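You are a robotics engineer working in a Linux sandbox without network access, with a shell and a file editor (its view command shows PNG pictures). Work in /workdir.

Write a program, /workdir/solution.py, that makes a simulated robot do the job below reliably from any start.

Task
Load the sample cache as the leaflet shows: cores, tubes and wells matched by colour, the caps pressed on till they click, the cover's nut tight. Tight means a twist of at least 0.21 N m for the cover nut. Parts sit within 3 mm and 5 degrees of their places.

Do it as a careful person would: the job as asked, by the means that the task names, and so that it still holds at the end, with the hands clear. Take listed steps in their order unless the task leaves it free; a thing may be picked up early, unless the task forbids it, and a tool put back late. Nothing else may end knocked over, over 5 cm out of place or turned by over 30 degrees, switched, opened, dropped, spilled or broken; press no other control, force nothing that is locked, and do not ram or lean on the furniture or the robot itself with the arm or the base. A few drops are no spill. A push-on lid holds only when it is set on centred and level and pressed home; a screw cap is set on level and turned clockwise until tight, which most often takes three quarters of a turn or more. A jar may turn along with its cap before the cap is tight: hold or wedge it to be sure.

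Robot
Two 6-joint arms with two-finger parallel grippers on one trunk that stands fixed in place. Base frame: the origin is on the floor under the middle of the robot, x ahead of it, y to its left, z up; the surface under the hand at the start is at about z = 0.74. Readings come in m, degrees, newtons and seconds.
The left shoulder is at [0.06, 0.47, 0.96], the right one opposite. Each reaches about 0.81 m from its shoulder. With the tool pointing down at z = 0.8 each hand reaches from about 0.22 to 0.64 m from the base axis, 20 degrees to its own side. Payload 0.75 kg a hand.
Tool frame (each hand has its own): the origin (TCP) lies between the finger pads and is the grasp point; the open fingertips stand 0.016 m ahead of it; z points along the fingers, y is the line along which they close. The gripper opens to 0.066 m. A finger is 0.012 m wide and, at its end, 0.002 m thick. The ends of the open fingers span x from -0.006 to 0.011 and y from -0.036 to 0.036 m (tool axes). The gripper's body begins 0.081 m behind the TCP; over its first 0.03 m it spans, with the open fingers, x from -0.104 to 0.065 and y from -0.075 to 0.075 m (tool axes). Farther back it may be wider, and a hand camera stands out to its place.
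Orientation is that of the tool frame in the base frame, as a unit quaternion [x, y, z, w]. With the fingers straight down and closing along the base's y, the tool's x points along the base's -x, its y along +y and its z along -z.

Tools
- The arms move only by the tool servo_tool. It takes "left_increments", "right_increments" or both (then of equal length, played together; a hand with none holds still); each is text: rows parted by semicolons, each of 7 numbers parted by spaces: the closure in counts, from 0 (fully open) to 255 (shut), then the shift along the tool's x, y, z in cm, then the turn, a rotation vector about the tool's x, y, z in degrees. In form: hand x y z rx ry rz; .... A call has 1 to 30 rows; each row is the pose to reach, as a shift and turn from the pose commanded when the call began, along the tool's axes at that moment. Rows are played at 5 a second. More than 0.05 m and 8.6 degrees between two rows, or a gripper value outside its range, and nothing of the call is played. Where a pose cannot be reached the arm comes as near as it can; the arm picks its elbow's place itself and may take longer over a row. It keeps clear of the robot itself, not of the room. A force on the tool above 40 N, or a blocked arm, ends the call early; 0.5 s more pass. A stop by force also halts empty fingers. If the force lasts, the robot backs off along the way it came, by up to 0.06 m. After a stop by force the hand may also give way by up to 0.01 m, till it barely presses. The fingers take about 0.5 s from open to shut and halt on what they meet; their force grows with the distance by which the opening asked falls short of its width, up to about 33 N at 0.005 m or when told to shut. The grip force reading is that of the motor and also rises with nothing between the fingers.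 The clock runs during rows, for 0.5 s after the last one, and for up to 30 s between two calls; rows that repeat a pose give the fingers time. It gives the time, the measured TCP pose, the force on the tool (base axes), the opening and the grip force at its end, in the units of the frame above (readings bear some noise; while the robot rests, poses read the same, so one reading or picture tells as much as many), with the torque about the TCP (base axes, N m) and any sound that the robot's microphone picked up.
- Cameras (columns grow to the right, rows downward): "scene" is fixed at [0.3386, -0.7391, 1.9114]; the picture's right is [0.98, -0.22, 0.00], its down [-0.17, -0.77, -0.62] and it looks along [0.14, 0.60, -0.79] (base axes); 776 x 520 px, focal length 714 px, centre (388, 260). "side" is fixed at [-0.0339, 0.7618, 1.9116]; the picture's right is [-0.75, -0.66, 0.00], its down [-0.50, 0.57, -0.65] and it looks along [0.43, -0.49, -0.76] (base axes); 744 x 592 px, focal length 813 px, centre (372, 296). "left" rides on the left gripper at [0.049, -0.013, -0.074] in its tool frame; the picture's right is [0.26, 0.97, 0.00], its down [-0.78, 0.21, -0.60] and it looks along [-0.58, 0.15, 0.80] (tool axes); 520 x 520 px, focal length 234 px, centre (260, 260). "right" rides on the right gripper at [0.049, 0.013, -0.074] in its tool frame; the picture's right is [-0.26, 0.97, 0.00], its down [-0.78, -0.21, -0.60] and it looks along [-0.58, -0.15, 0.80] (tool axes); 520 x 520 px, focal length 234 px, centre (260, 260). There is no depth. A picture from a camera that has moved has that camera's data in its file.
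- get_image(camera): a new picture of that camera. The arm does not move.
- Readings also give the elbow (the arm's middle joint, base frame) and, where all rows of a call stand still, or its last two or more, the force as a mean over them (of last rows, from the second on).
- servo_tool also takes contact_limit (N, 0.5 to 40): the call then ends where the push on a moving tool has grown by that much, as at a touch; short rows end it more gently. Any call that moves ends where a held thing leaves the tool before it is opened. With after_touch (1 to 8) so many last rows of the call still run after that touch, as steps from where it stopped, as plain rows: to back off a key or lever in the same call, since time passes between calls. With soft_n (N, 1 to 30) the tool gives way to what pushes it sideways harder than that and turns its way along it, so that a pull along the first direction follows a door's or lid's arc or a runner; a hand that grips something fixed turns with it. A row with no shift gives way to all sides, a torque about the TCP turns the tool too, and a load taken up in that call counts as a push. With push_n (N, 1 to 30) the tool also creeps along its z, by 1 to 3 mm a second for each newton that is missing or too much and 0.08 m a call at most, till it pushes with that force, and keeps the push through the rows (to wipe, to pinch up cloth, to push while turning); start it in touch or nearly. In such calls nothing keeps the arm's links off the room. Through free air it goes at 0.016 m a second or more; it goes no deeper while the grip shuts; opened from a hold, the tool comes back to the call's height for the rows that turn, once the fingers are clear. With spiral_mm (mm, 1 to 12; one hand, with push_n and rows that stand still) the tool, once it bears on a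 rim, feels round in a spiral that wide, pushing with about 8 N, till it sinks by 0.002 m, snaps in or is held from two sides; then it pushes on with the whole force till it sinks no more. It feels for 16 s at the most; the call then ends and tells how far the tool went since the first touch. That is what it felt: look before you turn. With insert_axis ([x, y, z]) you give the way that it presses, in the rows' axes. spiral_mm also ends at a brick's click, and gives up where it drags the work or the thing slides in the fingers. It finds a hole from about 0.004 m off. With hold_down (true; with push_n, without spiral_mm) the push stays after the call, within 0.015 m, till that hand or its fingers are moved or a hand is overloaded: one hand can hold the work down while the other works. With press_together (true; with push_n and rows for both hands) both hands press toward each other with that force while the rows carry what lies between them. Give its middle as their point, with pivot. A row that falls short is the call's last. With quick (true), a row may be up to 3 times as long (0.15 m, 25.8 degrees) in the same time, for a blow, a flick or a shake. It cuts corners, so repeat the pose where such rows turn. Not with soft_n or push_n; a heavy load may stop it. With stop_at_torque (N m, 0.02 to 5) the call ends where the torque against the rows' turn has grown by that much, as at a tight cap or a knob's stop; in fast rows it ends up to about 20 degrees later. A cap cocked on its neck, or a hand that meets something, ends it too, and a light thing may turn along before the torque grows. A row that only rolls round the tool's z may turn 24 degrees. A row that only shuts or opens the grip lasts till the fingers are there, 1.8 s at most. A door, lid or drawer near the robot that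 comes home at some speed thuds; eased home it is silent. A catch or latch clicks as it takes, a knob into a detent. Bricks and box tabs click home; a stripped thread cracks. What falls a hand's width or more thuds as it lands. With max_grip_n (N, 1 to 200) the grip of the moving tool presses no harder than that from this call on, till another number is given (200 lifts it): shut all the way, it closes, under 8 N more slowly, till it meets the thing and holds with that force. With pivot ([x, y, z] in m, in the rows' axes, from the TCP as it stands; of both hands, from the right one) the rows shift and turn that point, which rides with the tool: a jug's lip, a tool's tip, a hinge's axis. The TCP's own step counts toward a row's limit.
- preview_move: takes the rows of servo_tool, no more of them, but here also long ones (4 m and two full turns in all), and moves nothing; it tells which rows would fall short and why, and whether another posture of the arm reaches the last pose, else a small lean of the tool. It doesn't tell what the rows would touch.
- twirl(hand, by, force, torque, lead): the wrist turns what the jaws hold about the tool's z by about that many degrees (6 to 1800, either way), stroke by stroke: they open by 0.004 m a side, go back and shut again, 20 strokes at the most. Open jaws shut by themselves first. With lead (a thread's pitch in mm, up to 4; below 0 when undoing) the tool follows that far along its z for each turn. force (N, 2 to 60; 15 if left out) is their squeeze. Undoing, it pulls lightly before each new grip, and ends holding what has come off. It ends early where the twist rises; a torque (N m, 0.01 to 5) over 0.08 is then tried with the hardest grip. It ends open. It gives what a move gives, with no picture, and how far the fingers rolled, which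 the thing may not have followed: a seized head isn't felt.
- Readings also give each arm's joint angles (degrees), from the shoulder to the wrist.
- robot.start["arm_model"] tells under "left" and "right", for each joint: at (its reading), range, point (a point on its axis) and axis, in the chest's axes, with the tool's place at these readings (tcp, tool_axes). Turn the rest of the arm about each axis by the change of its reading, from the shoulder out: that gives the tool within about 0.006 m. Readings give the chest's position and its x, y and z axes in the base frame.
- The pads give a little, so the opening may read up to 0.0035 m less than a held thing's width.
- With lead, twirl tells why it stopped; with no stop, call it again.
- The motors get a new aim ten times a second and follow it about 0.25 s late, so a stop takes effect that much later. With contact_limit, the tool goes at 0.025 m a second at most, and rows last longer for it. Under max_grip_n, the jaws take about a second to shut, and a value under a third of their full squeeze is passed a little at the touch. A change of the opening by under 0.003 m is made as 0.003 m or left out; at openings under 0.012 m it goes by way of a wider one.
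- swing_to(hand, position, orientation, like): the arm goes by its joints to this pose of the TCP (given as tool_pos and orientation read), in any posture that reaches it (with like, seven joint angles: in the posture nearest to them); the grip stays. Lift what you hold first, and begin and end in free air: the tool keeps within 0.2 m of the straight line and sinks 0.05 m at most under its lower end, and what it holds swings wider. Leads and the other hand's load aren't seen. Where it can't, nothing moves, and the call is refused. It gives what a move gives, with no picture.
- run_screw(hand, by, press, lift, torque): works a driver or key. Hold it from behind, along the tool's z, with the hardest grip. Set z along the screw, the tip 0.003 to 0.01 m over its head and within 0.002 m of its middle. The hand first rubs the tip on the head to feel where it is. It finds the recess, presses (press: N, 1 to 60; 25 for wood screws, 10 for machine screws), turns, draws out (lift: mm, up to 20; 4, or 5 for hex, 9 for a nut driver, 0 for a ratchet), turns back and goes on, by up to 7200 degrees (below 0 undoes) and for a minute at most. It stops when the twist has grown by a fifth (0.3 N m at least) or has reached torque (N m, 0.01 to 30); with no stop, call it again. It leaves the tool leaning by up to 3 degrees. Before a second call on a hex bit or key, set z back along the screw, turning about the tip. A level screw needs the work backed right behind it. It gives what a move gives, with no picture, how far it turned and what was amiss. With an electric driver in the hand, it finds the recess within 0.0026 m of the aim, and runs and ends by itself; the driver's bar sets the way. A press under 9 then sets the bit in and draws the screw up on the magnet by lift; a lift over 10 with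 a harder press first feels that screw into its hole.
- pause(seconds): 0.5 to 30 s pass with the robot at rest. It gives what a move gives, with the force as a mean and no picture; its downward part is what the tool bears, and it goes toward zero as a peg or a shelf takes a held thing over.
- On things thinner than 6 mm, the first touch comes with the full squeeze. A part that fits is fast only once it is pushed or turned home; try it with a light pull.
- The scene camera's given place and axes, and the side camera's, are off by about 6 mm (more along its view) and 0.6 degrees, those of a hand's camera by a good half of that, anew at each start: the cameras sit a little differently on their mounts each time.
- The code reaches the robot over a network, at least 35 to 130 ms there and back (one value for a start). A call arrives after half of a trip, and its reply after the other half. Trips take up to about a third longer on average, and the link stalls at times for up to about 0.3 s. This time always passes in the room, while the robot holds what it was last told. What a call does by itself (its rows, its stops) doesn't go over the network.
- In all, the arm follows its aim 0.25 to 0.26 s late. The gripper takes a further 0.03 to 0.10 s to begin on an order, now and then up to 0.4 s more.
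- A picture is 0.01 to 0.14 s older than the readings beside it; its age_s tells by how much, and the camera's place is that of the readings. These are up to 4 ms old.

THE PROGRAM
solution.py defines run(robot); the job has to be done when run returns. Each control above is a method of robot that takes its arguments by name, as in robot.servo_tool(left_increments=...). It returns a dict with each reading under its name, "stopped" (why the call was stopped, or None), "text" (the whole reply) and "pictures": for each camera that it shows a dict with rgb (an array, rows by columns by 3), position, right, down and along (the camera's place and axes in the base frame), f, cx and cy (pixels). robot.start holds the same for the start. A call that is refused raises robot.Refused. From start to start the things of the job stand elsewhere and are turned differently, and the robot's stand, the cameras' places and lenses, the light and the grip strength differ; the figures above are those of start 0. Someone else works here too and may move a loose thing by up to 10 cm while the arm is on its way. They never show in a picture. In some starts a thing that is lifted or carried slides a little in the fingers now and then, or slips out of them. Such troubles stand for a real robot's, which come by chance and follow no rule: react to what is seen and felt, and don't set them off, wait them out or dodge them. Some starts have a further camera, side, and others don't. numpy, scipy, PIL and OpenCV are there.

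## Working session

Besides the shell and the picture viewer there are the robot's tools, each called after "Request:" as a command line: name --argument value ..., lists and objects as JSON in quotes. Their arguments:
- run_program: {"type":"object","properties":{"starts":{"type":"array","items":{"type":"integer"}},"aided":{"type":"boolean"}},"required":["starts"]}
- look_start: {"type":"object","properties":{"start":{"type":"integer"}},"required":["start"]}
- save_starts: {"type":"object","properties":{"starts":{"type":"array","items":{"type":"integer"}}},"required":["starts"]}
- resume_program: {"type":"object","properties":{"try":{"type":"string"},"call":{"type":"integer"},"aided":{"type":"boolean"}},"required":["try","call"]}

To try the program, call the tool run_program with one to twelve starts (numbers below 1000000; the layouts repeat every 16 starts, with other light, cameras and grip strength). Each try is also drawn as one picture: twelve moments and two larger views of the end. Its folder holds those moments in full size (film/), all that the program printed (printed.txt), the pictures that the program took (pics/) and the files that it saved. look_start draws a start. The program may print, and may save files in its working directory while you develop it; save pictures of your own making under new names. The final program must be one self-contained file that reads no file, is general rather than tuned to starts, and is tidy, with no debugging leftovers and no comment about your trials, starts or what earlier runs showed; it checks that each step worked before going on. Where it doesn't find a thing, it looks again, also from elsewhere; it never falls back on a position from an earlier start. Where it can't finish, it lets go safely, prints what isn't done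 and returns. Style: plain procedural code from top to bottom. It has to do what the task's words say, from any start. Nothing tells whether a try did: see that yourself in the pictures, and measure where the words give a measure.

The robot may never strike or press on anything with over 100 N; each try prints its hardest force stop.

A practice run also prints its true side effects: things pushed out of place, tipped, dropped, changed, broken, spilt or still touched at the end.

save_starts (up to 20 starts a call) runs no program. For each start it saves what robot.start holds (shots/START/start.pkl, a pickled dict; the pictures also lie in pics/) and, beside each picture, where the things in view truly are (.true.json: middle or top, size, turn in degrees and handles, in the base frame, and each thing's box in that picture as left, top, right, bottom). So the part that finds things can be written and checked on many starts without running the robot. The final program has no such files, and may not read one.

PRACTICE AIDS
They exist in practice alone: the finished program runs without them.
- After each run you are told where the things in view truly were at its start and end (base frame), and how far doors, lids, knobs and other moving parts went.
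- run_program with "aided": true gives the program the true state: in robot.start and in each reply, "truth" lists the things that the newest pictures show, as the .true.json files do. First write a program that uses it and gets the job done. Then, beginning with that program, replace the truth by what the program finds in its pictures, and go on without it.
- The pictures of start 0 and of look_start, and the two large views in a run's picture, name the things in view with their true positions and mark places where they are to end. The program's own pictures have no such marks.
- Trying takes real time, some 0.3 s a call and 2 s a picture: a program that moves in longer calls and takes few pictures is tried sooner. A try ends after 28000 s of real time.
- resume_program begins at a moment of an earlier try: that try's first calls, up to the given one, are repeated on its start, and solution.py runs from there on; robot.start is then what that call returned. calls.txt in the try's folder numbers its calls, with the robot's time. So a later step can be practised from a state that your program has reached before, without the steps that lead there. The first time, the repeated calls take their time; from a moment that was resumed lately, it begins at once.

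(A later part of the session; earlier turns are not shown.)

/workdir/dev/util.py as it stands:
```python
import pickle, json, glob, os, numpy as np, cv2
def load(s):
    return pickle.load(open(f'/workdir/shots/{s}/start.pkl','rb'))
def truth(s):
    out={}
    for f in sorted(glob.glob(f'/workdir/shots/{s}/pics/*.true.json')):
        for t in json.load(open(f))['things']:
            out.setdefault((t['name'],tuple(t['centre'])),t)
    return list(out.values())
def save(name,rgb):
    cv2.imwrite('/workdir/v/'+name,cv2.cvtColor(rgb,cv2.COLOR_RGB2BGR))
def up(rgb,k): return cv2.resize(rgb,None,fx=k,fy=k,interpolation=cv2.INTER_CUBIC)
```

View /workdir/v/a.png

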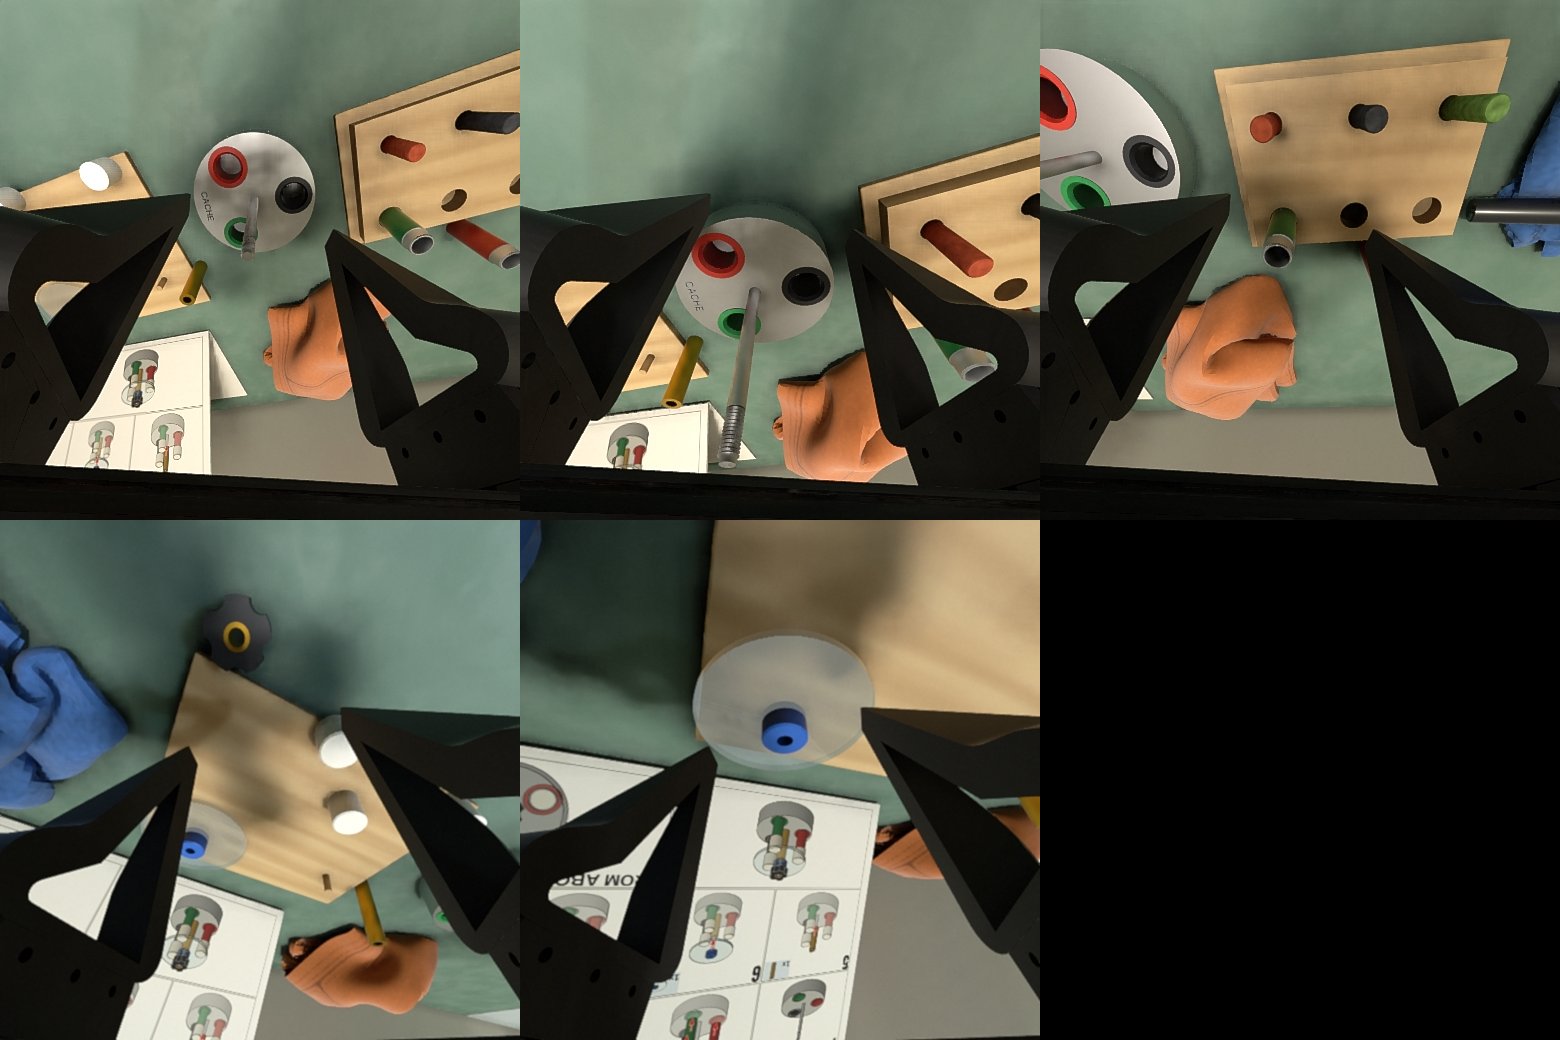

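```bash
cd /workdir; python3 - <<'EOF'
import cv2,numpy as np
d='runs/002_start0/pics/'
def crop(n,x,y,w=200,h=300,k=3): return cv2.resize(cv2.imread(d+n+'.png')[y:y+h,x:x+w],None,fx=k,fy=k,interpolation=cv2.INTER_CUBIC)
a=crop('030_left',140,185); b=crop('027_left',160,100,300,150,3); c=crop('033_left',0,130,300,150,3)
cv2.imwrite('v/a.png',np.hstack([a,np.vstack([b,c])]))
EOF
```

```text
(no output)
```

View /workdir/v/a.png

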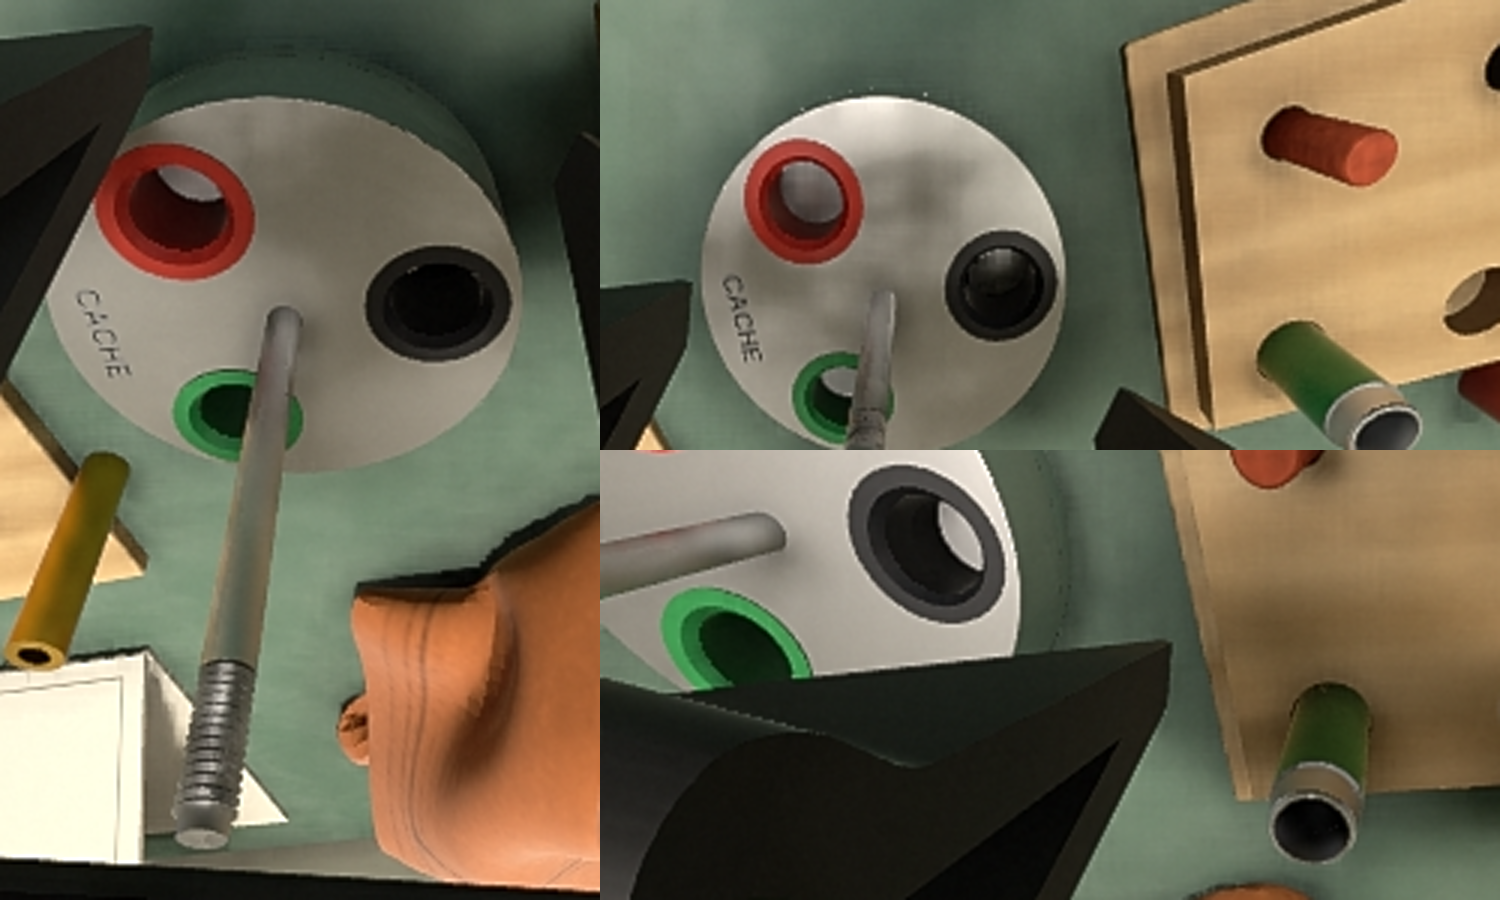

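```bash
cd /workdir; cat > dev/kin.py <<'EOF'
import numpy as np, time, pickle, os, sys
from scipy.spatial.transform import Rotation as Rot
def rx(a): c,s=np.cos(a),np.sin(a); return np.array([[1,0,0],[0,c,-s],[0,s,c]])
def ry(a): c,s=np.cos(a),np.sin(a); return np.array([[c,0,s],[0,1,0],[-s,0,c]])
def rz(a): c,s=np.cos(a),np.sin(a); return np.array([[c,-s,0],[s,c,0],[0,0,1]])
SH={'left':np.array([0.06,0.47,0.96]),'right':np.array([0.06,-0.47,0.96])}
SG={'left':np.array([-1,1,1,-1,1,-1.]),'right':np.ones(6)}
D=np.pi/180
def tool_R(az,tilt,roll=0): return rz(az*D)@ry((180-tilt)*D)@rz(roll*D)
def chain(h,q):
    R1=rz(q[0]); R2=R1@ry(q[1]); R3=R2@ry(q[2]); R4=R3@rz(q[3]); R5=R4@ry(q[4]); R6=R5@rz(q[5])
    e=SH[h]+R2@[0.06,0,0.3]; w=e+0.3*R3[:,2]; p=w+0.2*R6[:,2]
    ax=np.array([R1[:,2],R2[:,1],R3[:,1],R4[:,2],R5[:,1],R6[:,2]]); pt=np.array([SH[h],SH[h],e,w,w,w])
    return p,R6,ax,pt
def fk(h,q): return chain(h,q)[:2]
def jac(h,q):
    p,R,ax,pt=chain(h,q); return np.vstack([np.cross(ax,p-pt).T,ax.T])
def ik(h,p,R,near=None):
    w=p-0.2*R[:,2]-SH[h]; a1=np.arctan2(w[1],w[0]); r=np.hypot(w[0],w[1]); d=np.hypot(r,w[2]); L=np.hypot(.06,.3); o=np.arctan2(.06,.3)
    c=(d*d-L*L-.09)/(2*L*.3)
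    if abs(c)>1: return None
    e=np.arccos(c); a2=np.arctan2(r,w[2])-np.arctan2(.3*np.sin(e),L+.3*np.cos(e))-o; a3=e+o
    M=(rz(a1)@ry(a2+a3)).T@R
    a5=np.arccos(np.clip(M[2,2],-1,1)); a4=np.arctan2(M[1,2],M[0,2]); a6=np.arctan2(M[2,1],-M[2,0])
    wrap=lambda a:(a+np.pi)%(2*np.pi)-np.pi
    S=[np.array([a1,a2,a3,a4,a5,a6]),np.array([a1,a2,a3,wrap(a4+np.pi),-a5,wrap(a6+np.pi)])]
    ref=np.zeros(6) if near is None else near
    return min(S,key=lambda s:abs(s[3]-ref[3]))
def rd(r,h): return np.array(r[h+'_tool_pos']),Rot.from_quat(r[h+'_orientation']).as_matrix()
def rq(r,h): return np.delete(np.array(r[h+'_joint angles']),2)*D*SG[h]
def row(p0,R0,p,R,g=0):
    return '%d %.4f %.4f %.4f %.4f %.4f %.4f'%(g,*(R0.T@(p-p0)*100),*(Rot.from_matrix(R0.T@R).as_rotvec()/D))
EOF
cat dev/kin.py > solution.py; cat >> solution.py <<'EOF'
def run(robot):
    log=[]; t0=time.time()
    tr={t['name']:t for t in robot.start['truth']}
    b=np.array(tr['cache base']['centre'])
    cmd={}
    def swing(h,p,R):
        r=robot.swing_to(hand=h,position=[float(v) for v in p],orientation=Rot.from_matrix(R).as_quat().tolist())
        cmd[h]=ik(h,np.array(p),R); log.append(('swing',dict(cmd),r)); return r
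    def go(tag,qs,hold=1):
        kw={}
        n=max(int(np.ceil(max(np.linalg.norm(fk(h,q)[0]-fk(h,cmd[h])[0])/0.025,np.abs(q-cmd[h]).sum()/D/6,1))) for h,q in qs.items())
        for h,q in qs.items():
            p0,R0=fk(h,cmd[h]); rows=[row(p0,R0,*fk(h,cmd[h]+(q-cmd[h])*min(1,(i+1)/n))) for i in range(n+hold)]
            kw[h+'_increments']=';'.join(rows); cmd[h]=q
        r=robot.servo_tool(**kw); log.append((tag,dict(cmd),r))
        if r['stopped']: print(r['text'])
    def pic(h):
        r=robot.get_image(camera=h); log.append(('pic',dict(cmd),r))
    d=b-SH['left']; az=np.arctan2(d[1],d[0]); u=np.array([np.cos(az),np.sin(az),0])
    swing('right',[0.40,-0.30,0.90],tool_R(25,20))
    swing('left',np.array([b[0],b[1],0.90])-0.04*u,tool_R(az/D,22))
    q0=dict(cmd)
    seq=[0,.3,.6,.9,1.2,1.5,1.8,2.1,1.8,1.5,1.2,.9,.6,.3,0,-.3,-.6,-.9,-1.2,-1.5,-1.2,-.9,-.6,-.3,0,.3,.6,.9]
    for i,s in enumerate(seq):
        go('stair',{h:q0[h]+s*D*np.array([1,-1,1,1,-1,1]) for h in q0})
        if i%2==1: pic('left')
    print(time.time()-t0)
    rng=np.random.default_rng(1)
    for i in range(22):
        while True:
            pl=np.array([b[0],b[1],rng.uniform(0.90,0.96)])-rng.uniform(0.02,0.08)*u+rng.uniform(-.03,.03,3)*[1,1,0]
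            ql=ik('left',pl,tool_R(az/D+rng.uniform(-35,35),rng.uniform(0,40),rng.uniform(-60,60)))
            qr=ik('right',np.array([rng.uniform(.25,.55),rng.uniform(-.45,-.25),rng.uniform(.88,1.0)]),tool_R(rng.uniform(-10,50),rng.uniform(-20,40),rng.uniform(-50,50)))
            if ql is not None and qr is not None and ql[2]>25*D and qr[2]>25*D and ql[4]>20*D and 20*D<qr[4]<120*D and np.abs(ql-cmd['left']).sum()<170*D and np.abs(qr-cmd['right']).sum()<170*D: break
        go('rand',{'left':ql,'right':qr}); pic('left')
    print(time.time()-t0)
    pickle.dump(log,open('log.pkl','wb'))
EOF
```

```text
(no output)
```

Request:
run_program --starts '[0,3,14]' --aided true

```text
start 0: the program ran to its end; ended at 137 s after 88 calls; force stops 0; side effects: none; picture: runs/003_start0/film.png
truly, at the start (base frame, m): cache base middle [0.534, 0.162, 0.803], turned -10.0 degrees; black tube middle [0.598, 0.466, 0.759], turned -54.0 degrees; black basalt core middle [0.525, 0.335, 0.777], turned 90.0 degrees; red tube middle [0.635, 0.356, 0.775], turned 93.0 degrees; red sandstone core middle [0.525, 0.28, 0.777], turned 90.0 degrees; green tube middle [0.591, 0.28, 0.783], turned 90.0 degrees; green olivine core middle [0.525, 0.39, 0.777], turned 90.0 degrees; brass spacer middle [0.602, 0.069, 0.77], turned 2.0 degrees; cache cover middle [0.616, -0.122, 0.756], turned 1.0 degrees; seal cap middle [0.473, 0.037, 0.76], turned -137.0 degrees; seal cap middle [0.51, -0.032, 0.76], turned -177.0 degrees; seal cap middle [0.466, -0.075, 0.76], turned 107.0 degrees; cover nut middle [0.445, -0.151, 0.748], turned -85.0 degrees; core holder middle [0.558, 0.335, 0.752], turned -90.0 degrees; cap board middle [0.558, -0.055, 0.753], turned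 -90.0 degrees; blue t-shirt middle [0.54, 0.562, 0.767], its own corners (two of the hem, then the upper outer ends) [[0.643, 0.514, 0.742], [0.543, 0.624, 0.741], [0.543, 0.603, 0.76], [0.576, 0.482, 0.741]], the middle of its top edge [0.472, 0.583, 0.745], 21% lying open
truly, at the end (base frame, m): cache base middle [0.534, 0.162, 0.803], turned -10.0 degrees; black tube middle [0.598, 0.466, 0.759], turned -54.0 degrees; black basalt core middle [0.525, 0.335, 0.777], turned 90.0 degrees; red tube middle [0.635, 0.356, 0.775], turned 93.0 degrees; red sandstone core middle [0.525, 0.28, 0.777], turned 90.0 degrees; green tube middle [0.591, 0.28, 0.783], turned 90.0 degrees; green olivine core middle [0.525, 0.39, 0.777], turned 90.0 degrees; brass spacer middle [0.602, 0.069, 0.77], turned 2.0 degrees; cache cover middle [0.616, -0.122, 0.756], turned 1.0 degrees; seal cap middle [0.473, 0.037, 0.76], turned -137.0 degrees; seal cap middle [0.51, -0.032, 0.76], turned -177.0 degrees; seal cap middle [0.466, -0.075, 0.76], turned 107.0 degrees; cover nut middle [0.445, -0.151, 0.748], turned -85.0 degrees; blue t-shirt middle [0.526, -0.327, 0.768], its own corners (two of the hem, then the upper outer ends) [[0.548, -0.245, 0.742], [0.625, -0.41, 0.749], [0.502, -0.384, 0.741], [0.509, -0.3, 0.741]], the middle of its top edge [0.506, -0.392, 0.743], 20% lying open; core holder middle [0.558, 0.335, 0.752], turned -90.0 degrees; cap board middle [0.558, -0.055, 0.753], turned -90.0 degrees
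49.06845259666443
137.1733365058899

start 3: the program ran to its end; ended at 132 s after 88 calls; force stops 0; side effects: none; picture: runs/003_start3/film.png
truly, at the start (base frame, m): cache base middle [0.524, 0.144, 0.803], turned -89.0 degrees; black tube middle [0.568, 0.382, 0.783], turned 89.0 degrees; black basalt core middle [0.501, 0.328, 0.777], turned 89.0 degrees; red tube middle [0.628, 0.331, 0.775], turned -175.0 degrees; red sandstone core middle [0.5, 0.273, 0.777], turned 89.0 degrees; green tube middle [0.566, 0.272, 0.783], turned 89.0 degrees; green olivine core middle [0.502, 0.383, 0.777], turned 89.0 degrees; brass spacer middle [0.645, -0.037, 0.778], turned -80.0 degrees; cache cover middle [0.636, -0.128, 0.756], turned -90.0 degrees; seal cap middle [0.439, 0.014, 0.752], turned 86.0 degrees; seal cap middle [0.509, -0.077, 0.76], turned -86.0 degrees; seal cap middle [0.467, -0.096, 0.76], turned -170.0 degrees; cover nut middle [0.547, -0.166, 0.756], turned -68.0 degrees; cap board middle [0.559, -0.079, 0.753], turned -90.0 degrees; core holder middle [0.534, 0.328, 0.752], turned -91.0 degrees; blue t-shirt middle [0.526, -0.327, 0.768], its own corners (two of the hem, then the upper outer ends) [[0.548, -0.245, 0.742], [0.625, -0.41, 0.749], [0.502, -0.384, 0.741], [0.509, -0.3, 0.741]], the middle of its top edge [0.506, -0.392, 0.743], 20% lying open
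truly, at the end (base frame, m): cache base middle [0.524, 0.144, 0.803], turned -89.0 degrees; black tube middle [0.568, 0.382, 0.783], turned 89.0 degrees; black basalt core middle [0.501, 0.328, 0.777], turned 89.0 degrees; red tube middle [0.628, 0.331, 0.775], turned -175.0 degrees; red sandstone core middle [0.5, 0.273, 0.777], turned 89.0 degrees; green tube middle [0.566, 0.272, 0.783], turned 89.0 degrees; green olivine core middle [0.502, 0.383, 0.777], turned 89.0 degrees; brass spacer middle [0.645, -0.037, 0.778], turned -80.0 degrees; cache cover middle [0.636, -0.128, 0.756], turned -90.0 degrees; seal cap middle [0.439, 0.014, 0.752], turned 86.0 degrees; seal cap middle [0.509, -0.077, 0.76], turned -86.0 degrees; seal cap middle [0.467, -0.096, 0.76], turned -170.0 degrees; cover nut middle [0.547, -0.166, 0.756], turned -68.0 degrees; blue t-shirt middle [0.526, -0.327, 0.768], its own corners (two of the hem, then the upper outer ends) [[0.548, -0.245, 0.742], [0.625, -0.41, 0.749], [0.502, -0.384, 0.741], [0.509, -0.3, 0.741]], the middle of its top edge [0.506, -0.392, 0.743], 20% lying open; core holder middle [0.534, 0.328, 0.752], turned -91.0 degrees; cap board middle [0.559, -0.079, 0.753], turned -90.0 degrees
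48.17884850502014
137.68075108528137

start 14: the program ran to its end; ended at 131 s after 88 calls; force stops 0; side effects: none; picture: runs/003_start14/film.png
truly, at the start (base frame, m): cache base middle [0.528, 0.158, 0.803], turned -93.0 degrees; black tube middle [0.635, 0.426, 0.775], turned 83.0 degrees; black basalt core middle [0.496, 0.326, 0.777], turned 100.0 degrees; red tube middle [0.561, 0.337, 0.783], turned 100.0 degrees; red sandstone core middle [0.506, 0.272, 0.777], turned 100.0 degrees; green tube middle [0.571, 0.283, 0.783], turned 100.0 degrees; green olivine core middle [0.487, 0.38, 0.777], turned 100.0 degrees; brass spacer middle [0.592, 0.029, 0.778], turned -96.0 degrees; cache cover middle [0.664, -0.13, 0.756], turned -79.0 degrees; seal cap middle [0.553, -0.007, 0.76], turned -85.0 degrees; seal cap middle [0.507, -0.024, 0.76], turned 87.0 degrees; seal cap middle [0.448, -0.125, 0.752], turned -5.0 degrees; cover nut middle [0.5, -0.139, 0.756], turned 87.0 degrees; core holder middle [0.529, 0.332, 0.752], turned -80.0 degrees; blue t-shirt middle [0.54, 0.56, 0.769], its own corners (two of the hem, then the upper outer ends) [[0.642, 0.512, 0.742], [0.543, 0.624, 0.741], [0.543, 0.603, 0.76], [0.576, 0.481, 0.741]], the middle of its top edge [0.472, 0.583, 0.745], 21% lying open; cap board middle [0.57, -0.053, 0.753], turned -93.0 degrees
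truly, at the end (base frame, m): cache base middle [0.528, 0.158, 0.803], turned -93.0 degrees; black tube middle [0.635, 0.426, 0.775], turned 83.0 degrees; black basalt core middle [0.496, 0.326, 0.777], turned 100.0 degrees; red tube middle [0.561, 0.337, 0.783], turned 100.0 degrees; red sandstone core middle [0.506, 0.272, 0.777], turned 100.0 degrees; green tube middle [0.571, 0.283, 0.783], turned 100.0 degrees; green olivine core middle [0.487, 0.38, 0.777], turned 100.0 degrees; brass spacer middle [0.592, 0.029, 0.778], turned -96.0 degrees; cache cover middle [0.664, -0.13, 0.756], turned -79.0 degrees; seal cap middle [0.553, -0.007, 0.76], turned -85.0 degrees; seal cap middle [0.507, -0.024, 0.76], turned 87.0 degrees; seal cap middle [0.448, -0.125, 0.752], turned -5.0 degrees; cover nut middle [0.5, -0.139, 0.756], turned 87.0 degrees; blue t-shirt middle [0.526, -0.327, 0.768], its own corners (two of the hem, then the upper outer ends) [[0.548, -0.245, 0.742], [0.625, -0.41, 0.749], [0.502, -0.384, 0.741], [0.509, -0.3, 0.741]], the middle of its top edge [0.506, -0.392, 0.743], 20% lying open; core holder middle [0.529, 0.332, 0.752], turned -80.0 degrees; cap board middle [0.57, -0.053, 0.753], turned -93.0 degrees
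47.45318913459778
135.25230813026428
```

```bash
cd /workdir; ls -l --time-style=full-iso runs/003_*/log.pkl; cat > dev/an1.py <<'EOF'
import sys; sys.path.insert(0,'/workdir/dev')
from kin import *
np.set_printoptions(precision=2,suppress=True,linewidth=200)
log=pickle.load(open(f'runs/003_start{sys.argv[1]}/log.pkl','rb'))
for h in ('left','right'):
  print(h)
  for tag,cmd,r in log:
    if tag=='pic' or h not in cmd: continue
    q=ik(h,*rd(r,h),cmd[h]); F=np.r_[r[h+'_wrist_force'],r[h+'_moment']]
    tau=jac(h,q).T@F
    print(tag[:4],(cmd[h]/D).round(0),(cmd[h]-q)/D,tau, np.abs(q-rq(r,h)).max().round(3))
  break
EOF
python3 dev/an1.py 0
```

```text
-rw-r--r-- 1 agent agent 29564237 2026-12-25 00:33:15.163947429 +0000 runs/003_start0/log.pkl
-rw-r--r-- 1 agent agent 29559637 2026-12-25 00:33:04.039947929 +0000 runs/003_start14/log.pkl
-rw-r--r-- 1 agent agent 29562755 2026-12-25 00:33:06.603947814 +0000 runs/003_start3/log.pkl
left
swin [-33.  24.  90.   0.  44.  -0.] [-0.24 -0.37 -0.78  0.16 -0.66 -0.36] [-0.3   0.76  2.14 -0.04  1.27  0.03] 0.004
stai [-33.  24.  90.   0.  44.  -0.] [-0.23 -0.47 -0.64  0.15 -0.7  -0.35] [0.25 1.06 2.76 0.13 1.62 0.03] 0.003
stai [-33.  24.  91.   0.  43.   0.] [ 0.11 -0.8  -0.26  0.33 -0.35  0.03] [-0.14 -0.33 -0.35 -0.12 -0.01 -0.06] 0.002
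stai [-32.  23.  91.   1.  43.   1.] [ 0.13 -1.05 -0.07  0.13 -0.6   0.2 ] [-0.29  0.1   0.17 -0.13  0.1  -0.03] 0.004
stai [-32.  23.  91.   1.  43.   1.] [ 0.09 -1.38  0.23  0.08 -0.53 -0.11] [-0.41 -0.09 -1.75 -0.09 -1.03 -0.01] 0.003
stai [-32.  23.  92.   1.  42.   1.] [ 0.12 -1.65 -0.09  0.32 -0.13 -0.07] [-0.08  0.28 -1.87 -0.03 -1.2  -0.01] 0.002
stai [-32.  23.  92.   2.  42.   1.] [ 0.2  -1.85  0.05 -0.09 -0.3   0.23] [-0.11 -0.04 -2.07 -0.04 -1.24 -0.03] 0.006
stai [-31.  22.  92.   2.  42.   2.] [ 0.1  -1.76 -0.2   0.21 -0.24 -0.01] [-0.42  0.14 -2.17 -0.13 -1.34 -0.04] 0.003
stai [-31.  22.  92.   2.  41.   2.] [ 0.09 -1.86 -0.15  0.55 -0.13 -0.07] [-0.27  0.27 -1.91 -0.08 -1.18 -0.02] 0.003
stai [-31.  22.  92.   2.  42.   2.] [-0.1  -1.59 -0.37 -0.17  0.04  0.15] [ 0.65  0.47 -1.29  0.17 -0.89 -0.01] 0.003
stai [-32.  23.  92.   2.  42.   1.] [-0.2  -1.21 -0.78 -0.1   0.45 -0.19] [-0.46  0.54  0.37 -0.04 -0.01  0.08] 0.004
stai [-32.  23.  92.   1.  42.   1.] [-0.26 -0.86 -0.93  0.07  0.19 -0.28] [-0.08  0.81  1.41  0.06  0.55  0.05] 0.005
stai [-32.  23.  91.   1.  43.   1.] [-0.28 -0.63 -0.79  0.15 -0.03 -0.4 ] [0.24 1.38 2.76 0.1  1.28 0.03] 0.002
stai [-32.  23.  91.   1.  43.   1.] [-0.08 -0.35 -0.95 -0.15  0.22  0.03] [-0.27  0.24  1.74 -0.14  0.92 -0.02] 0.003
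stai [-33.  24.  91.   0.  43.   0.] [-0.14 -0.34 -0.7  -0.42 -0.1  -0.13] [0.15 0.86 2.1  0.07 0.99 0.02] 0.004
stai [-33.  24.  90.   0.  44.  -0.] [-0.19 -0.35 -0.84  0.04 -0.02 -0.16] [-0.16  0.47  1.76 -0.09  0.94 -0.03] 0.003
stai [-33.  24.  90.  -0.  44.  -0.] [ 0.03 -0.19 -1.07 -0.36  0.25  0.26] [-0.4   0.04  1.2  -0.03  0.74  0.04] 0.003
stai [-34.  25.  90.  -1.  44.  -1.] [-0.12 -0.41 -0.74 -0.38 -0.08  0.1 ] [0.02 0.06 1.73 0.04 1.04 0.02] 0.002
stai [-34.  25.  89.  -1.  44.  -1.] [-0.21 -0.28 -0.94 -0.05  0.11 -0.27] [-0.22  0.87  2.4   0.02  1.23  0.05] 0.003
stai [-34.  25.  89.  -1.  45.  -1.] [-0.28 -0.21 -1.03  0.24  0.23 -0.42] [-0.04  0.68  2.21  0.04  1.14  0.04] 0.003
stai [-35.  26.  89.  -1.  45.  -2.] [-0.17 -0.35 -0.89 -0.16  0.21 -0.1 ] [0.25 0.53 2.02 0.09 1.08 0.02] 0.003
stai [-34.  25.  89.  -1.  45.  -1.] [ 0.15 -0.64 -0.59  0.23  0.16  0.02] [-0.26 -0.14 -0.2  -0.11  0.02 -0.03] 0.004
stai [-34.  25.  89.  -1.  44.  -1.] [ 0.28 -1.   -0.13  0.   -0.28  0.24] [-0.6  -0.54 -1.27 -0.23 -0.59 -0.03] 0.002
stai [-34.  25.  90.  -1.  44.  -1.] [ 0.2  -1.24  0.   -0.01 -0.36  0.07] [ 0.42  0.01 -1.04  0.18 -0.59  0.03] 0.003
stai [-33.  24.  90.  -0.  44.  -0.] [ 0.09 -1.54 -0.07  0.32 -0.22 -0.16] [-0.09 -0.43 -2.09 -0.05 -1.12 -0.01] 0.002
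stai [-33.  24.  90.   0.  44.  -0.] [ 0.18 -1.77  0.09 -0.11 -0.38  0.22] [-0.26 -0.21 -1.97 -0.11 -1.2  -0.03] 0.003
stai [-33.  24.  91.   0.  43.   0.] [ 0.17 -1.92 -0.21  0.07  0.05  0.17] [-0.23  0.24 -2.19 -0.13 -1.41 -0.05] 0.004
stai [-32.  23.  91.   1.  43.   1.] [ 0.25 -1.88 -0.1   0.06 -0.11  0.29] [-0.08  0.63 -1.61 -0.09 -1.13 -0.05] 0.002
stai [-32.  23.  91.   1.  43.   1.] [ 0.18 -1.87 -0.13  0.3  -0.09  0.11] [ 0.47  0.48 -2.02  0.08 -1.33 -0.05] 0.003
rand [-30.   6. 115. -11.  27.   6.] [ 0.08 -1.43 -0.16  0.36 -0.26 -0.52] [ 0.14  0.62 -1.08  0.02 -0.59  0.04] 0.002
rand [-31.  16. 101. -16.  35.   3.] [-0.09 -0.21 -0.92 -0.44  0.04  0.31] [0.03 0.05 1.87 0.23 1.01 0.07] 0.002
rand [-32.  37.  59.   2.  79.  21.] [-0.14 -0.31 -1.01  0.26  0.24  0.22] [-0.77  0.82  2.58 -0.36  1.86  0.  ] 0.003
rand [-31.  27.  78.  -9.  49. -20.] [ 0.02 -2.08  0.02  0.15 -0.49 -0.62] [-0.41  0.1  -2.17 -0.13 -1.48  0.07] 0.003
rand [-35.  16. 102.  12.  31. -39.] [-0.33 -1.79  0.05  0.98 -0.51 -1.07] [ 0.42  0.45 -1.97  0.11 -1.08 -0.04] 0.004
rand [-33.  20.  95.  -4.  39.   2.] [ 0.25 -0.13 -1.12 -0.13  0.21  0.08] [0.17 0.19 1.67 0.12 0.95 0.04] 0.004
rand [-38.  28.  81.   6.  61.   5.] [-0.13 -0.4  -0.82  0.1   0.14 -0.05] [ 0.31  0.58  2.39  0.03  1.43 -0.03] 0.002
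rand [-38.  21.  92.   9.  54.  24.] [ 0.09 -1.96  0.17  0.11 -0.42  0.05] [-0.31  0.32 -1.54 -0.06 -1.16 -0.03] 0.003
rand [-32.  23.  88.  -3.  54.  11.] [ 0.14 -0.27 -1.09 -0.13  0.09 -0.45] [-0.21  0.65  2.39  0.04  1.43  0.03] 0.003
rand [-35.  28.  80.  -3.  65.  26.] [-0.27 -0.25 -1.13  0.12  0.54 -0.16] [ 0.22  0.45  1.93  0.07  1.14 -0.02] 0.002
rand [-33.  24.  83.  -5.  66.  20.] [ 0.19 -1.84 -0.12 -0.29 -0.24 -0.03] [ 0.29  0.53 -0.57  0.16 -0.75  0.04] 0.002
rand [-35.  42.  45.  -1.  91. -21.] [-0.21 -0.04 -1.7   0.01  0.71 -0.14] [0.17 0.97 2.23 0.05 1.79 0.  ] 0.004
rand [-31.  34.  62.   1.  76. -37.] [ 0.09 -2.1  -0.25  0.05 -0.1  -0.47] [-0.78 -0.99 -3.17 -0.3  -2.26 -0.01] 0.003
rand [-34.  21.  89.   0.  54.  15.] [-0.24 -1.82 -0.12 -0.02 -0.08  0.37] [-0.3  -0.1  -2.3  -0.17 -1.49 -0.06] 0.004
rand [-36.  18.  87.   4.  60.   7.] [-0.13 -1.83 -1.03 -0.04  0.17 -0.27] [-0.01  1.69  1.15 -0.09  0.04 -0.02] 0.003
rand [-33.  21.  85.   5.  68. -37.] [ 0.07 -0.39 -0.75  0.1   0.12 -0.11] [ 0.29  0.39  1.73  0.02  1.05 -0.02] 0.003
rand [-34.  22.  87.  -0.  60. -25.] [-0.11 -0.51 -0.19 -0.27 -0.12  0.17] [ 0.41 -0.95 -1.17  0.14 -0.35 -0.02] 0.003
rand [-32.  25.  79.   0.  66. -13.] [ 0.24 -0.47 -0.78 -0.1  -0.02  0.03] [ 0.13  0.82  2.36 -0.01  1.4  -0.01] 0.002
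rand [-33.  35.  61.  -1.  78.  14.] [-0.24 -0.17 -1.33 -0.05  0.47  0.21] [-0.19  0.42  2.38 -0.01  1.84 -0.  ] 0.004
rand [-33.  22.  81.   4.  65. -37.] [-0.13 -1.87 -0.17  0.13 -0.09 -0.14] [-0.25  0.02 -2.26 -0.04 -1.57  0.  ] 0.003
rand [-37.  12. 108.  18.  35.  -8.] [-0.26 -1.59  0.02  0.29 -0.43 -0.34] [-0.11 -0.04 -2.1   0.1  -1.07 -0.03] 0.003
rand [-33.  30.  68.  -1.  72. -52.] [ 0.16 -0.23 -1.2  -0.05  0.34 -0.18] [0.24 0.27 1.7  0.12 1.24 0.  ] 0.002
```

```bash
cd /workdir; cat > dev/an1.py <<'EOF'
import sys; sys.path.insert(0,'/workdir/dev')
from kin import *
import matplotlib
EOF
python3 dev/an1.py; cat > dev/plot.py <<'EOF'
import numpy as np, cv2
def plot(series,w=500,h=260,title='',lines=True):
    im=np.full((h,w,3),255,np.uint8)
    X=np.concatenate([np.asarray(s[0],float) for s in series]); Y=np.concatenate([np.asarray(s[1],float) for s in series])
    x0,x1,y0,y1=np.nanmin(X),np.nanmax(X),np.nanmin(Y),np.nanmax(Y); x1+=1e-9; y1+=1e-9
    cols=[(200,0,0),(0,0,220),(0,150,0),(0,160,220),(180,0,180),(120,120,0),(0,0,0),(128,128,128)]
    f=lambda x,y:(int(45+(x-x0)/(x1-x0)*(w-55)),int(h-20-(y-y0)/(y1-y0)*(h-40)))
    for t in np.linspace(0,1,5):
        y=y0+t*(y1-y0); cv2.line(im,f(x0,y),f(x1,y),(225,225,225)); cv2.putText(im,'%.3g'%y,(0,f(x0,y)[1]+3),0,.35,(0,0,0))
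        x=x0+t*(x1-x0); cv2.putText(im,'%.3g'%x,(f(x,y0)[0]-15,h-4),0,.35,(0,0,0))
    for k,s in enumerate(series):
        P=[f(x,y) for x,y in zip(s[0],s[1]) if np.isfinite(y)]
        for i,p in enumerate(P):
            cv2.circle(im,p,2,cols[k%8],-1)
            if lines and i: cv2.line(im,P[i-1],p,cols[k%8],1,cv2.LINE_AA)
    cv2.putText(im,title,(60,12),0,.45,(0,0,0)); return im
def grid(ims,n,name='a.png'):
    ims=list(ims)
    while len(ims)%n: ims.append(np.zeros_like(ims[0]))
    cv2.imwrite('/workdir/v/'+name,np.vstack([np.hstack(ims[i:i+n]) for i in range(0,len(ims),n)]))
EOF
cat > dev/an1.py <<'EOF'
import sys; sys.path.insert(0,'/workdir/dev')
from kin import *
from plot import *
ims=[]
logs=[pickle.load(open(f'runs/003_start{s}/log.pkl','rb')) for s in (0,3,14)]
for h in ('left','right'):
  for j in range(6):
    S=[]
    for log in logs:
        L=[(cmd[h][j]/D,(rq(r,h)[j])/D) for tag,cmd,r in log if tag=='stair']
        L=np.array(L); S.append((L[:,0]-L[0,0],L[:,1]-L[:,0]))
    ims.append(plot(S,title=f'{h} J{j+1} meas-cmd'))
grid(ims,3)
EOF
python3 dev/an1.py
```

```text
Traceback (most recent call last):
  File "/workdir/dev/an1.py", line 3, in <module>
    import matplotlib
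ModuleNotFoundError: No module named 'matplotlib'
```

View /workdir/v/a.png

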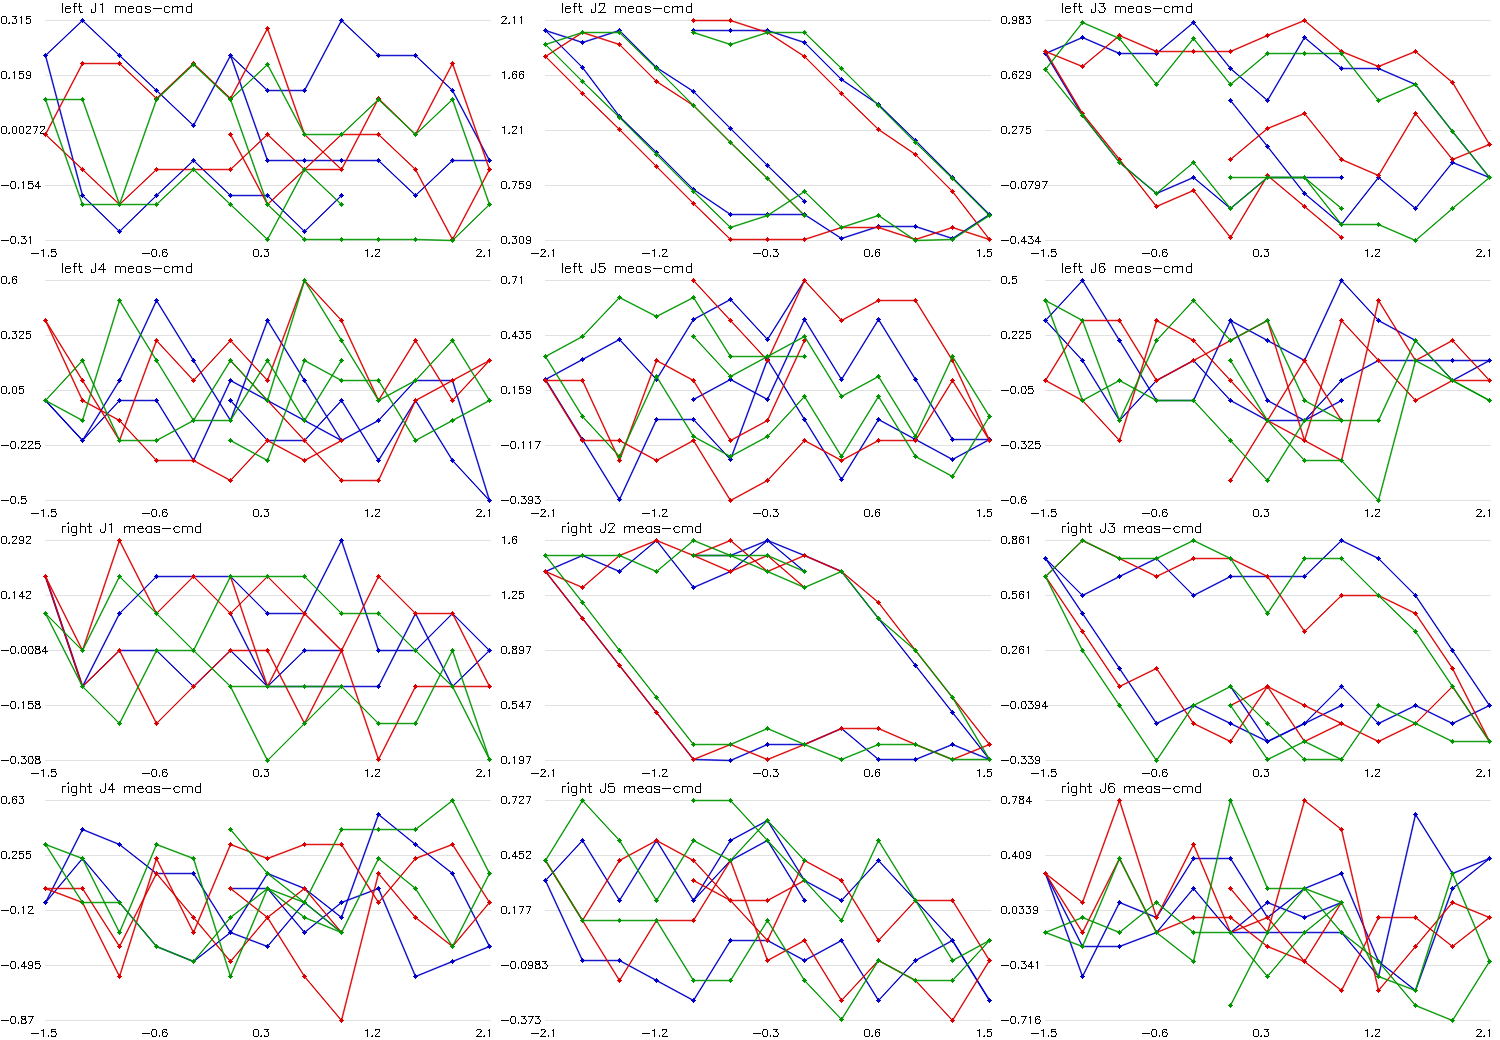

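```bash
cd /workdir; cat > dev/an1.py <<'EOF'
import sys; sys.path.insert(0,'/workdir/dev')
from kin import *
from plot import *
np.set_printoptions(precision=2,suppress=True,linewidth=200)
log=pickle.load(open(f'runs/003_start3/log.pkl','rb'))
h='left'
for tag,cmd,r in log[:46]:
    if tag=='pic':
        P=r['pictures'][h]; p,R=rd(last,h)
        Rc=np.array([P['right'],P['down'],P['along']]).T
        print('      cam in tool',R.T@(P['position']-p)*1000,(R.T@Rc)[:,2]*100, P['age_s']); continue
    if h not in cmd: continue
    last=r
    p,R=rd(r,h); pc,Rc=fk(h,cmd[h]); A=rz(cmd[h][0])
    print(tag[:4],A.T@(p-pc)*1000,A.T@Rot.from_matrix(R@Rc.T).as_rotvec()/D,A.T@r[h+'_wrist_force'],A.T@r[h+'_moment'],(rq(r,h)-cmd[h])/D, (fk(h,rq(r,h))[0]-p)*1000)
EOF
python3 dev/an1.py
```

```text
swin [-3.16  0.72 -5.  ] [0.01 1.01 0.55] [-0.75  0.2   2.1 ] [-0.05  0.19  0.03] [-0.01  0.41  0.08  0.2   0.51 -0.5 ] [ 0.32 -0.61  0.09]
stai [-3.08  0.78 -5.4 ] [0.01 1.01 0.55] [-1.55  0.99  1.2 ] [-0.04  0.18  0.04] [-0.01  0.51  0.08  0.2   0.41 -0.5 ] [ 0.4  -0.73 -0.3 ]
stai [-2.7  -2.05 -8.33] [-0.13  0.98 -0.04] [2.25 0.1  0.8 ] [-0.01  0.16  0.05] [-0.21  0.81  0.28 -0.    0.01 -0.2 ] [ 0.28 -0.03 -0.82]
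      cam in tool [ 48.48 -12.94 -73.83] [-57.73  15.52  80.17] 0.026
stai [ -3.32  -1.66 -11.76] [-0.31  1.23  0.33] [ 4.26  0.5  -0.2 ] [-0.08  0.14  0.05] [-0.11  1.11  0.38 -0.2  -0.09 -0.3 ] [ 0.36 -0.01 -0.61]
stai [ -3.02  -1.5  -13.19] [-0.35  1.58 -0.13] [ 2.45 -0.76 -0.7 ] [-0.07 -0.09  0.01] [-0.01  1.41  0.08 -0.4   0.21  0.3 ] [ 0.55  0.2  -0.51]
      cam in tool [ 48.64 -12.79 -74.01] [-57.7   15.47  80.2 ] 0.024
stai [ -3.21  -1.44 -15.12] [-0.35  1.88 -0.05] [ 6.41 -0.39 -0.2 ] [-0.04  0.12  0.04] [-0.01  1.61 -0.02 -0.4   0.31  0.1 ] [0.7  0.05 0.07]
stai [ -3.93  -1.26 -18.96] [-0.05  2.   -0.06] [ 3.77  0.1  -1.2 ] [ 0.01 -0.1  -0.02] [-0.11  1.91  0.38 -0.   -0.19 -0.1 ] [ 0.44  0.01 -0.56]
      cam in tool [ 48.49 -12.7  -74.01] [-57.65  15.34  80.25] 0.039
stai [ -3.72  -2.26 -18.49] [ 0.03  2.17 -0.22] [ 7.65 -1.08 -1.1 ] [-0.03  0.16  0.03] [-0.31  2.01  0.08  0.1   0.21  0.  ] [ 0.21 -0.5  -0.64]
stai [ -4.28  -0.18 -18.03] [ 0.18  2.35 -0.15] [ 7.5   0.57 -1.6 ] [-0.03  0.16  0.04] [-0.11  1.81  0.18  0.2   0.21  0.  ] [ 0.46 -0.68  0.13]
      cam in tool [ 48.91 -12.82 -73.85] [-57.88  15.45  80.07] 0.027
stai [ -4.6    1.83 -16.29] [0.16 1.96 0.02] [ 3.64  0.47 -2.2 ] [ 0.    0.01 -0.03] [ 0.19  1.51  0.58 -0.   -0.09  0.2 ] [ 0.04 -0.14 -0.91]
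stai [ -5.95   0.88 -15.56] [ 0.25  1.94 -0.26] [-1.05  0.86 -2.5 ] [-0.05 -0.16 -0.01] [-0.01  1.21  0.78  0.3  -0.09  0.1 ] [ 0.44 -0.6  -0.1 ]
      cam in tool [ 48.25 -13.07 -73.96] [-57.75  15.6   80.14] 0.028
stai [ -4.64   1.21 -12.02] [ 0.1   1.28 -0.22] [-2.86 -0.23 -0.8 ] [ 0.01 -0.15 -0.02] [ 0.09  0.91  0.68 -0.   -0.19  0.4 ] [ 0.26 -0.65 -0.19]
stai [-4.56  0.23 -9.39] [0.22 1.16 0.1 ] [-4.27 -0.12  0.3 ] [ 0.08 -0.09 -0.02] [-0.11  0.61  0.78  0.4  -0.09 -0.4 ] [-0.19 -0.21 -0.8 ]
      cam in tool [ 48.66 -13.18 -73.87] [-57.73  15.41  80.19] 0.029
stai [-4.92  1.37 -8.06] [ 0.49  0.84 -0.03] [-5.74  0.06 -0.1 ] [ 0.02 -0.17  0.  ] [-0.01  0.31  0.98  0.6  -0.39 -0.3 ] [ 0.41 -0.32 -0.2 ]
stai [-4.79  2.35 -7.33] [ 0.12  0.92 -0.03] [-5.38 -0.33 -0.5 ] [ 0.05 -0.15 -0.05] [ 0.29  0.31  0.88  0.1  -0.29  0.3 ] [ 0.79  0.11 -0.47]
      cam in tool [ 48.58 -13.03 -73.8 ] [-57.84  15.45  80.11] 0.04
stai [-4.92  1.31 -6.7 ] [ 0.39  0.97 -0.12] [-5.66  0.06  0.2 ] [ 0.04 -0.18 -0.04] [ 0.09  0.31  0.78  0.3  -0.09  0.2 ] [ 0.64 -0.16 -0.74]
stai [-4.4   1.83 -7.47] [0.17 0.85 0.03] [-5.94  0.07  0.  ] [ 0.03 -0.16 -0.02] [ 0.19  0.41  0.78  0.1  -0.19  0.1 ] [ 0.32 -0.04 -0.75]
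      cam in tool [ 48.27 -12.66 -73.98] [-57.67  15.41  80.23] 0.028
stai [-4.81  1.31 -7.75] [ 0.26  1.07 -0.09] [-5.39 -0.55  0.  ] [ 0.04 -0.13 -0.06] [ 0.09  0.41  0.78  0.3  -0.09  0.  ] [ 0.44 -0.   -0.59]
stai [-5.43  1.62 -7.43] [0.   1.06 0.05] [-5.81 -0.51 -0.5 ] [ 0.08 -0.15 -0.01] [ 0.19  0.31  0.88 -0.2  -0.09  0.3 ] [ 0.23 -0.61 -0.57]
      cam in tool [ 48.5  -12.67 -73.94] [-57.75  15.31  80.19] 0.052
stai [-5.01  1.92 -6.91] [ 0.12  1.17 -0.07] [-5.69 -0.7  -0.5 ] [ 0.09 -0.16 -0.02] [0.19 0.41 0.68 0.1  0.21 0.3 ] [ 0.13 -0.01 -1.18]
stai [-4.82  0.55 -7.09] [ 0.35  0.93 -0.2 ] [-4.38 -0.14  1.  ] [ 0.04  0.02 -0.04] [-0.01  0.31  0.78  0.4  -0.09  0.  ] [ 0.58  0.02 -0.32]
      cam in tool [ 48.48 -12.88 -73.95] [-57.7   15.43  80.2 ] 0.043
stai [-4.51 -1.31 -8.51] [-0.19  1.32  0.02] [-2.96 -0.19 -0.1 ] [ 0.04 -0.17 -0.06] [-0.11  0.71  0.38 -0.    0.31 -0.1 ] [ 0.6  -0.07 -0.66]
stai [-4.42 -1.98 -9.73] [-0.21  1.63  0.19] [-2.4  1.1 -0.3] [-0.04 -0.06  0.07] [-0.21  1.01  0.08 -0.1   0.61 -0.3 ] [ 0.49 -0.6  -0.77]
      cam in tool [ 48.18 -12.92 -73.88] [-57.71  15.38  80.21] 0.054
stai [ -2.6   -1.78 -10.65] [-0.28  1.63 -0.16] [ 2.63 -0.57  0.  ] [-0.09  0.16  0.01] [-0.11  1.21 -0.22 -0.3   0.61  0.3 ] [ 0.31 -0.19  0.09]
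stai [ -2.93  -1.78 -13.27] [-0.34  1.78 -0.15] [ 5.98  0.57 -0.1 ] [-0.09  0.22  0.02] [-0.11  1.51 -0.12 -0.3   0.51  0.2 ] [ 0.12 -0.03 -0.51]
      cam in tool [ 48.45 -13.16 -74.08] [-57.73  15.46  80.18] 0.045
stai [ -2.54  -1.9  -14.5 ] [-0.36  2.09  0.06] [ 5.13  0.18 -0.8 ] [-0.06  0.14  0.04] [-0.11  1.81 -0.42 -0.4   0.71  0.  ] [ 0.27 -0.28 -0.49]
stai [ -3.81  -0.63 -18.33] [-0.31  2.15  0.22] [ 6.65  0.24 -2.  ] [-0.04  0.12  0.02] [-0.01  2.01 -0.02 -0.2   0.31 -0.2 ] [ 0.46 -0.24 -0.38]
      cam in tool [ 48.37 -12.91 -73.9 ] [-57.62  15.46  80.25] 0.043
stai [ -3.43  -1.5  -17.76] [-0.25  2.44  0.04] [ 7.61 -0.48 -1.5 ] [-0.05  0.17  0.01] [-0.11  2.11 -0.22 -0.3   0.51  0.1 ] [ 0.31 -0.46 -0.92]
stai [ -3.02  -1.5  -17.59] [-0.17  2.39  0.21] [ 7.19 -1.16 -1.2 ] [-0.06  0.11  0.02] [-0.11  2.11 -0.42 -0.2   0.71 -0.2 ] [ 0.54 -0.3  -0.14]
      cam in tool [ 48.68 -12.64 -73.95] [-57.69  15.23  80.25] 0.054
rand [ -3.02  -1.05 -13.71] [ 0.19  1.77 -0.18] [ 6.2   0.43 -1.1 ] [ 0.04  0.17 -0.03] [-0.19  1.55  0.22  0.22 -0.05 -0.08] [ 0.66 -0.52  0.05]
      cam in tool [ 48.55 -12.88 -73.99] [-57.73  15.28  80.2 ] 0.056
```

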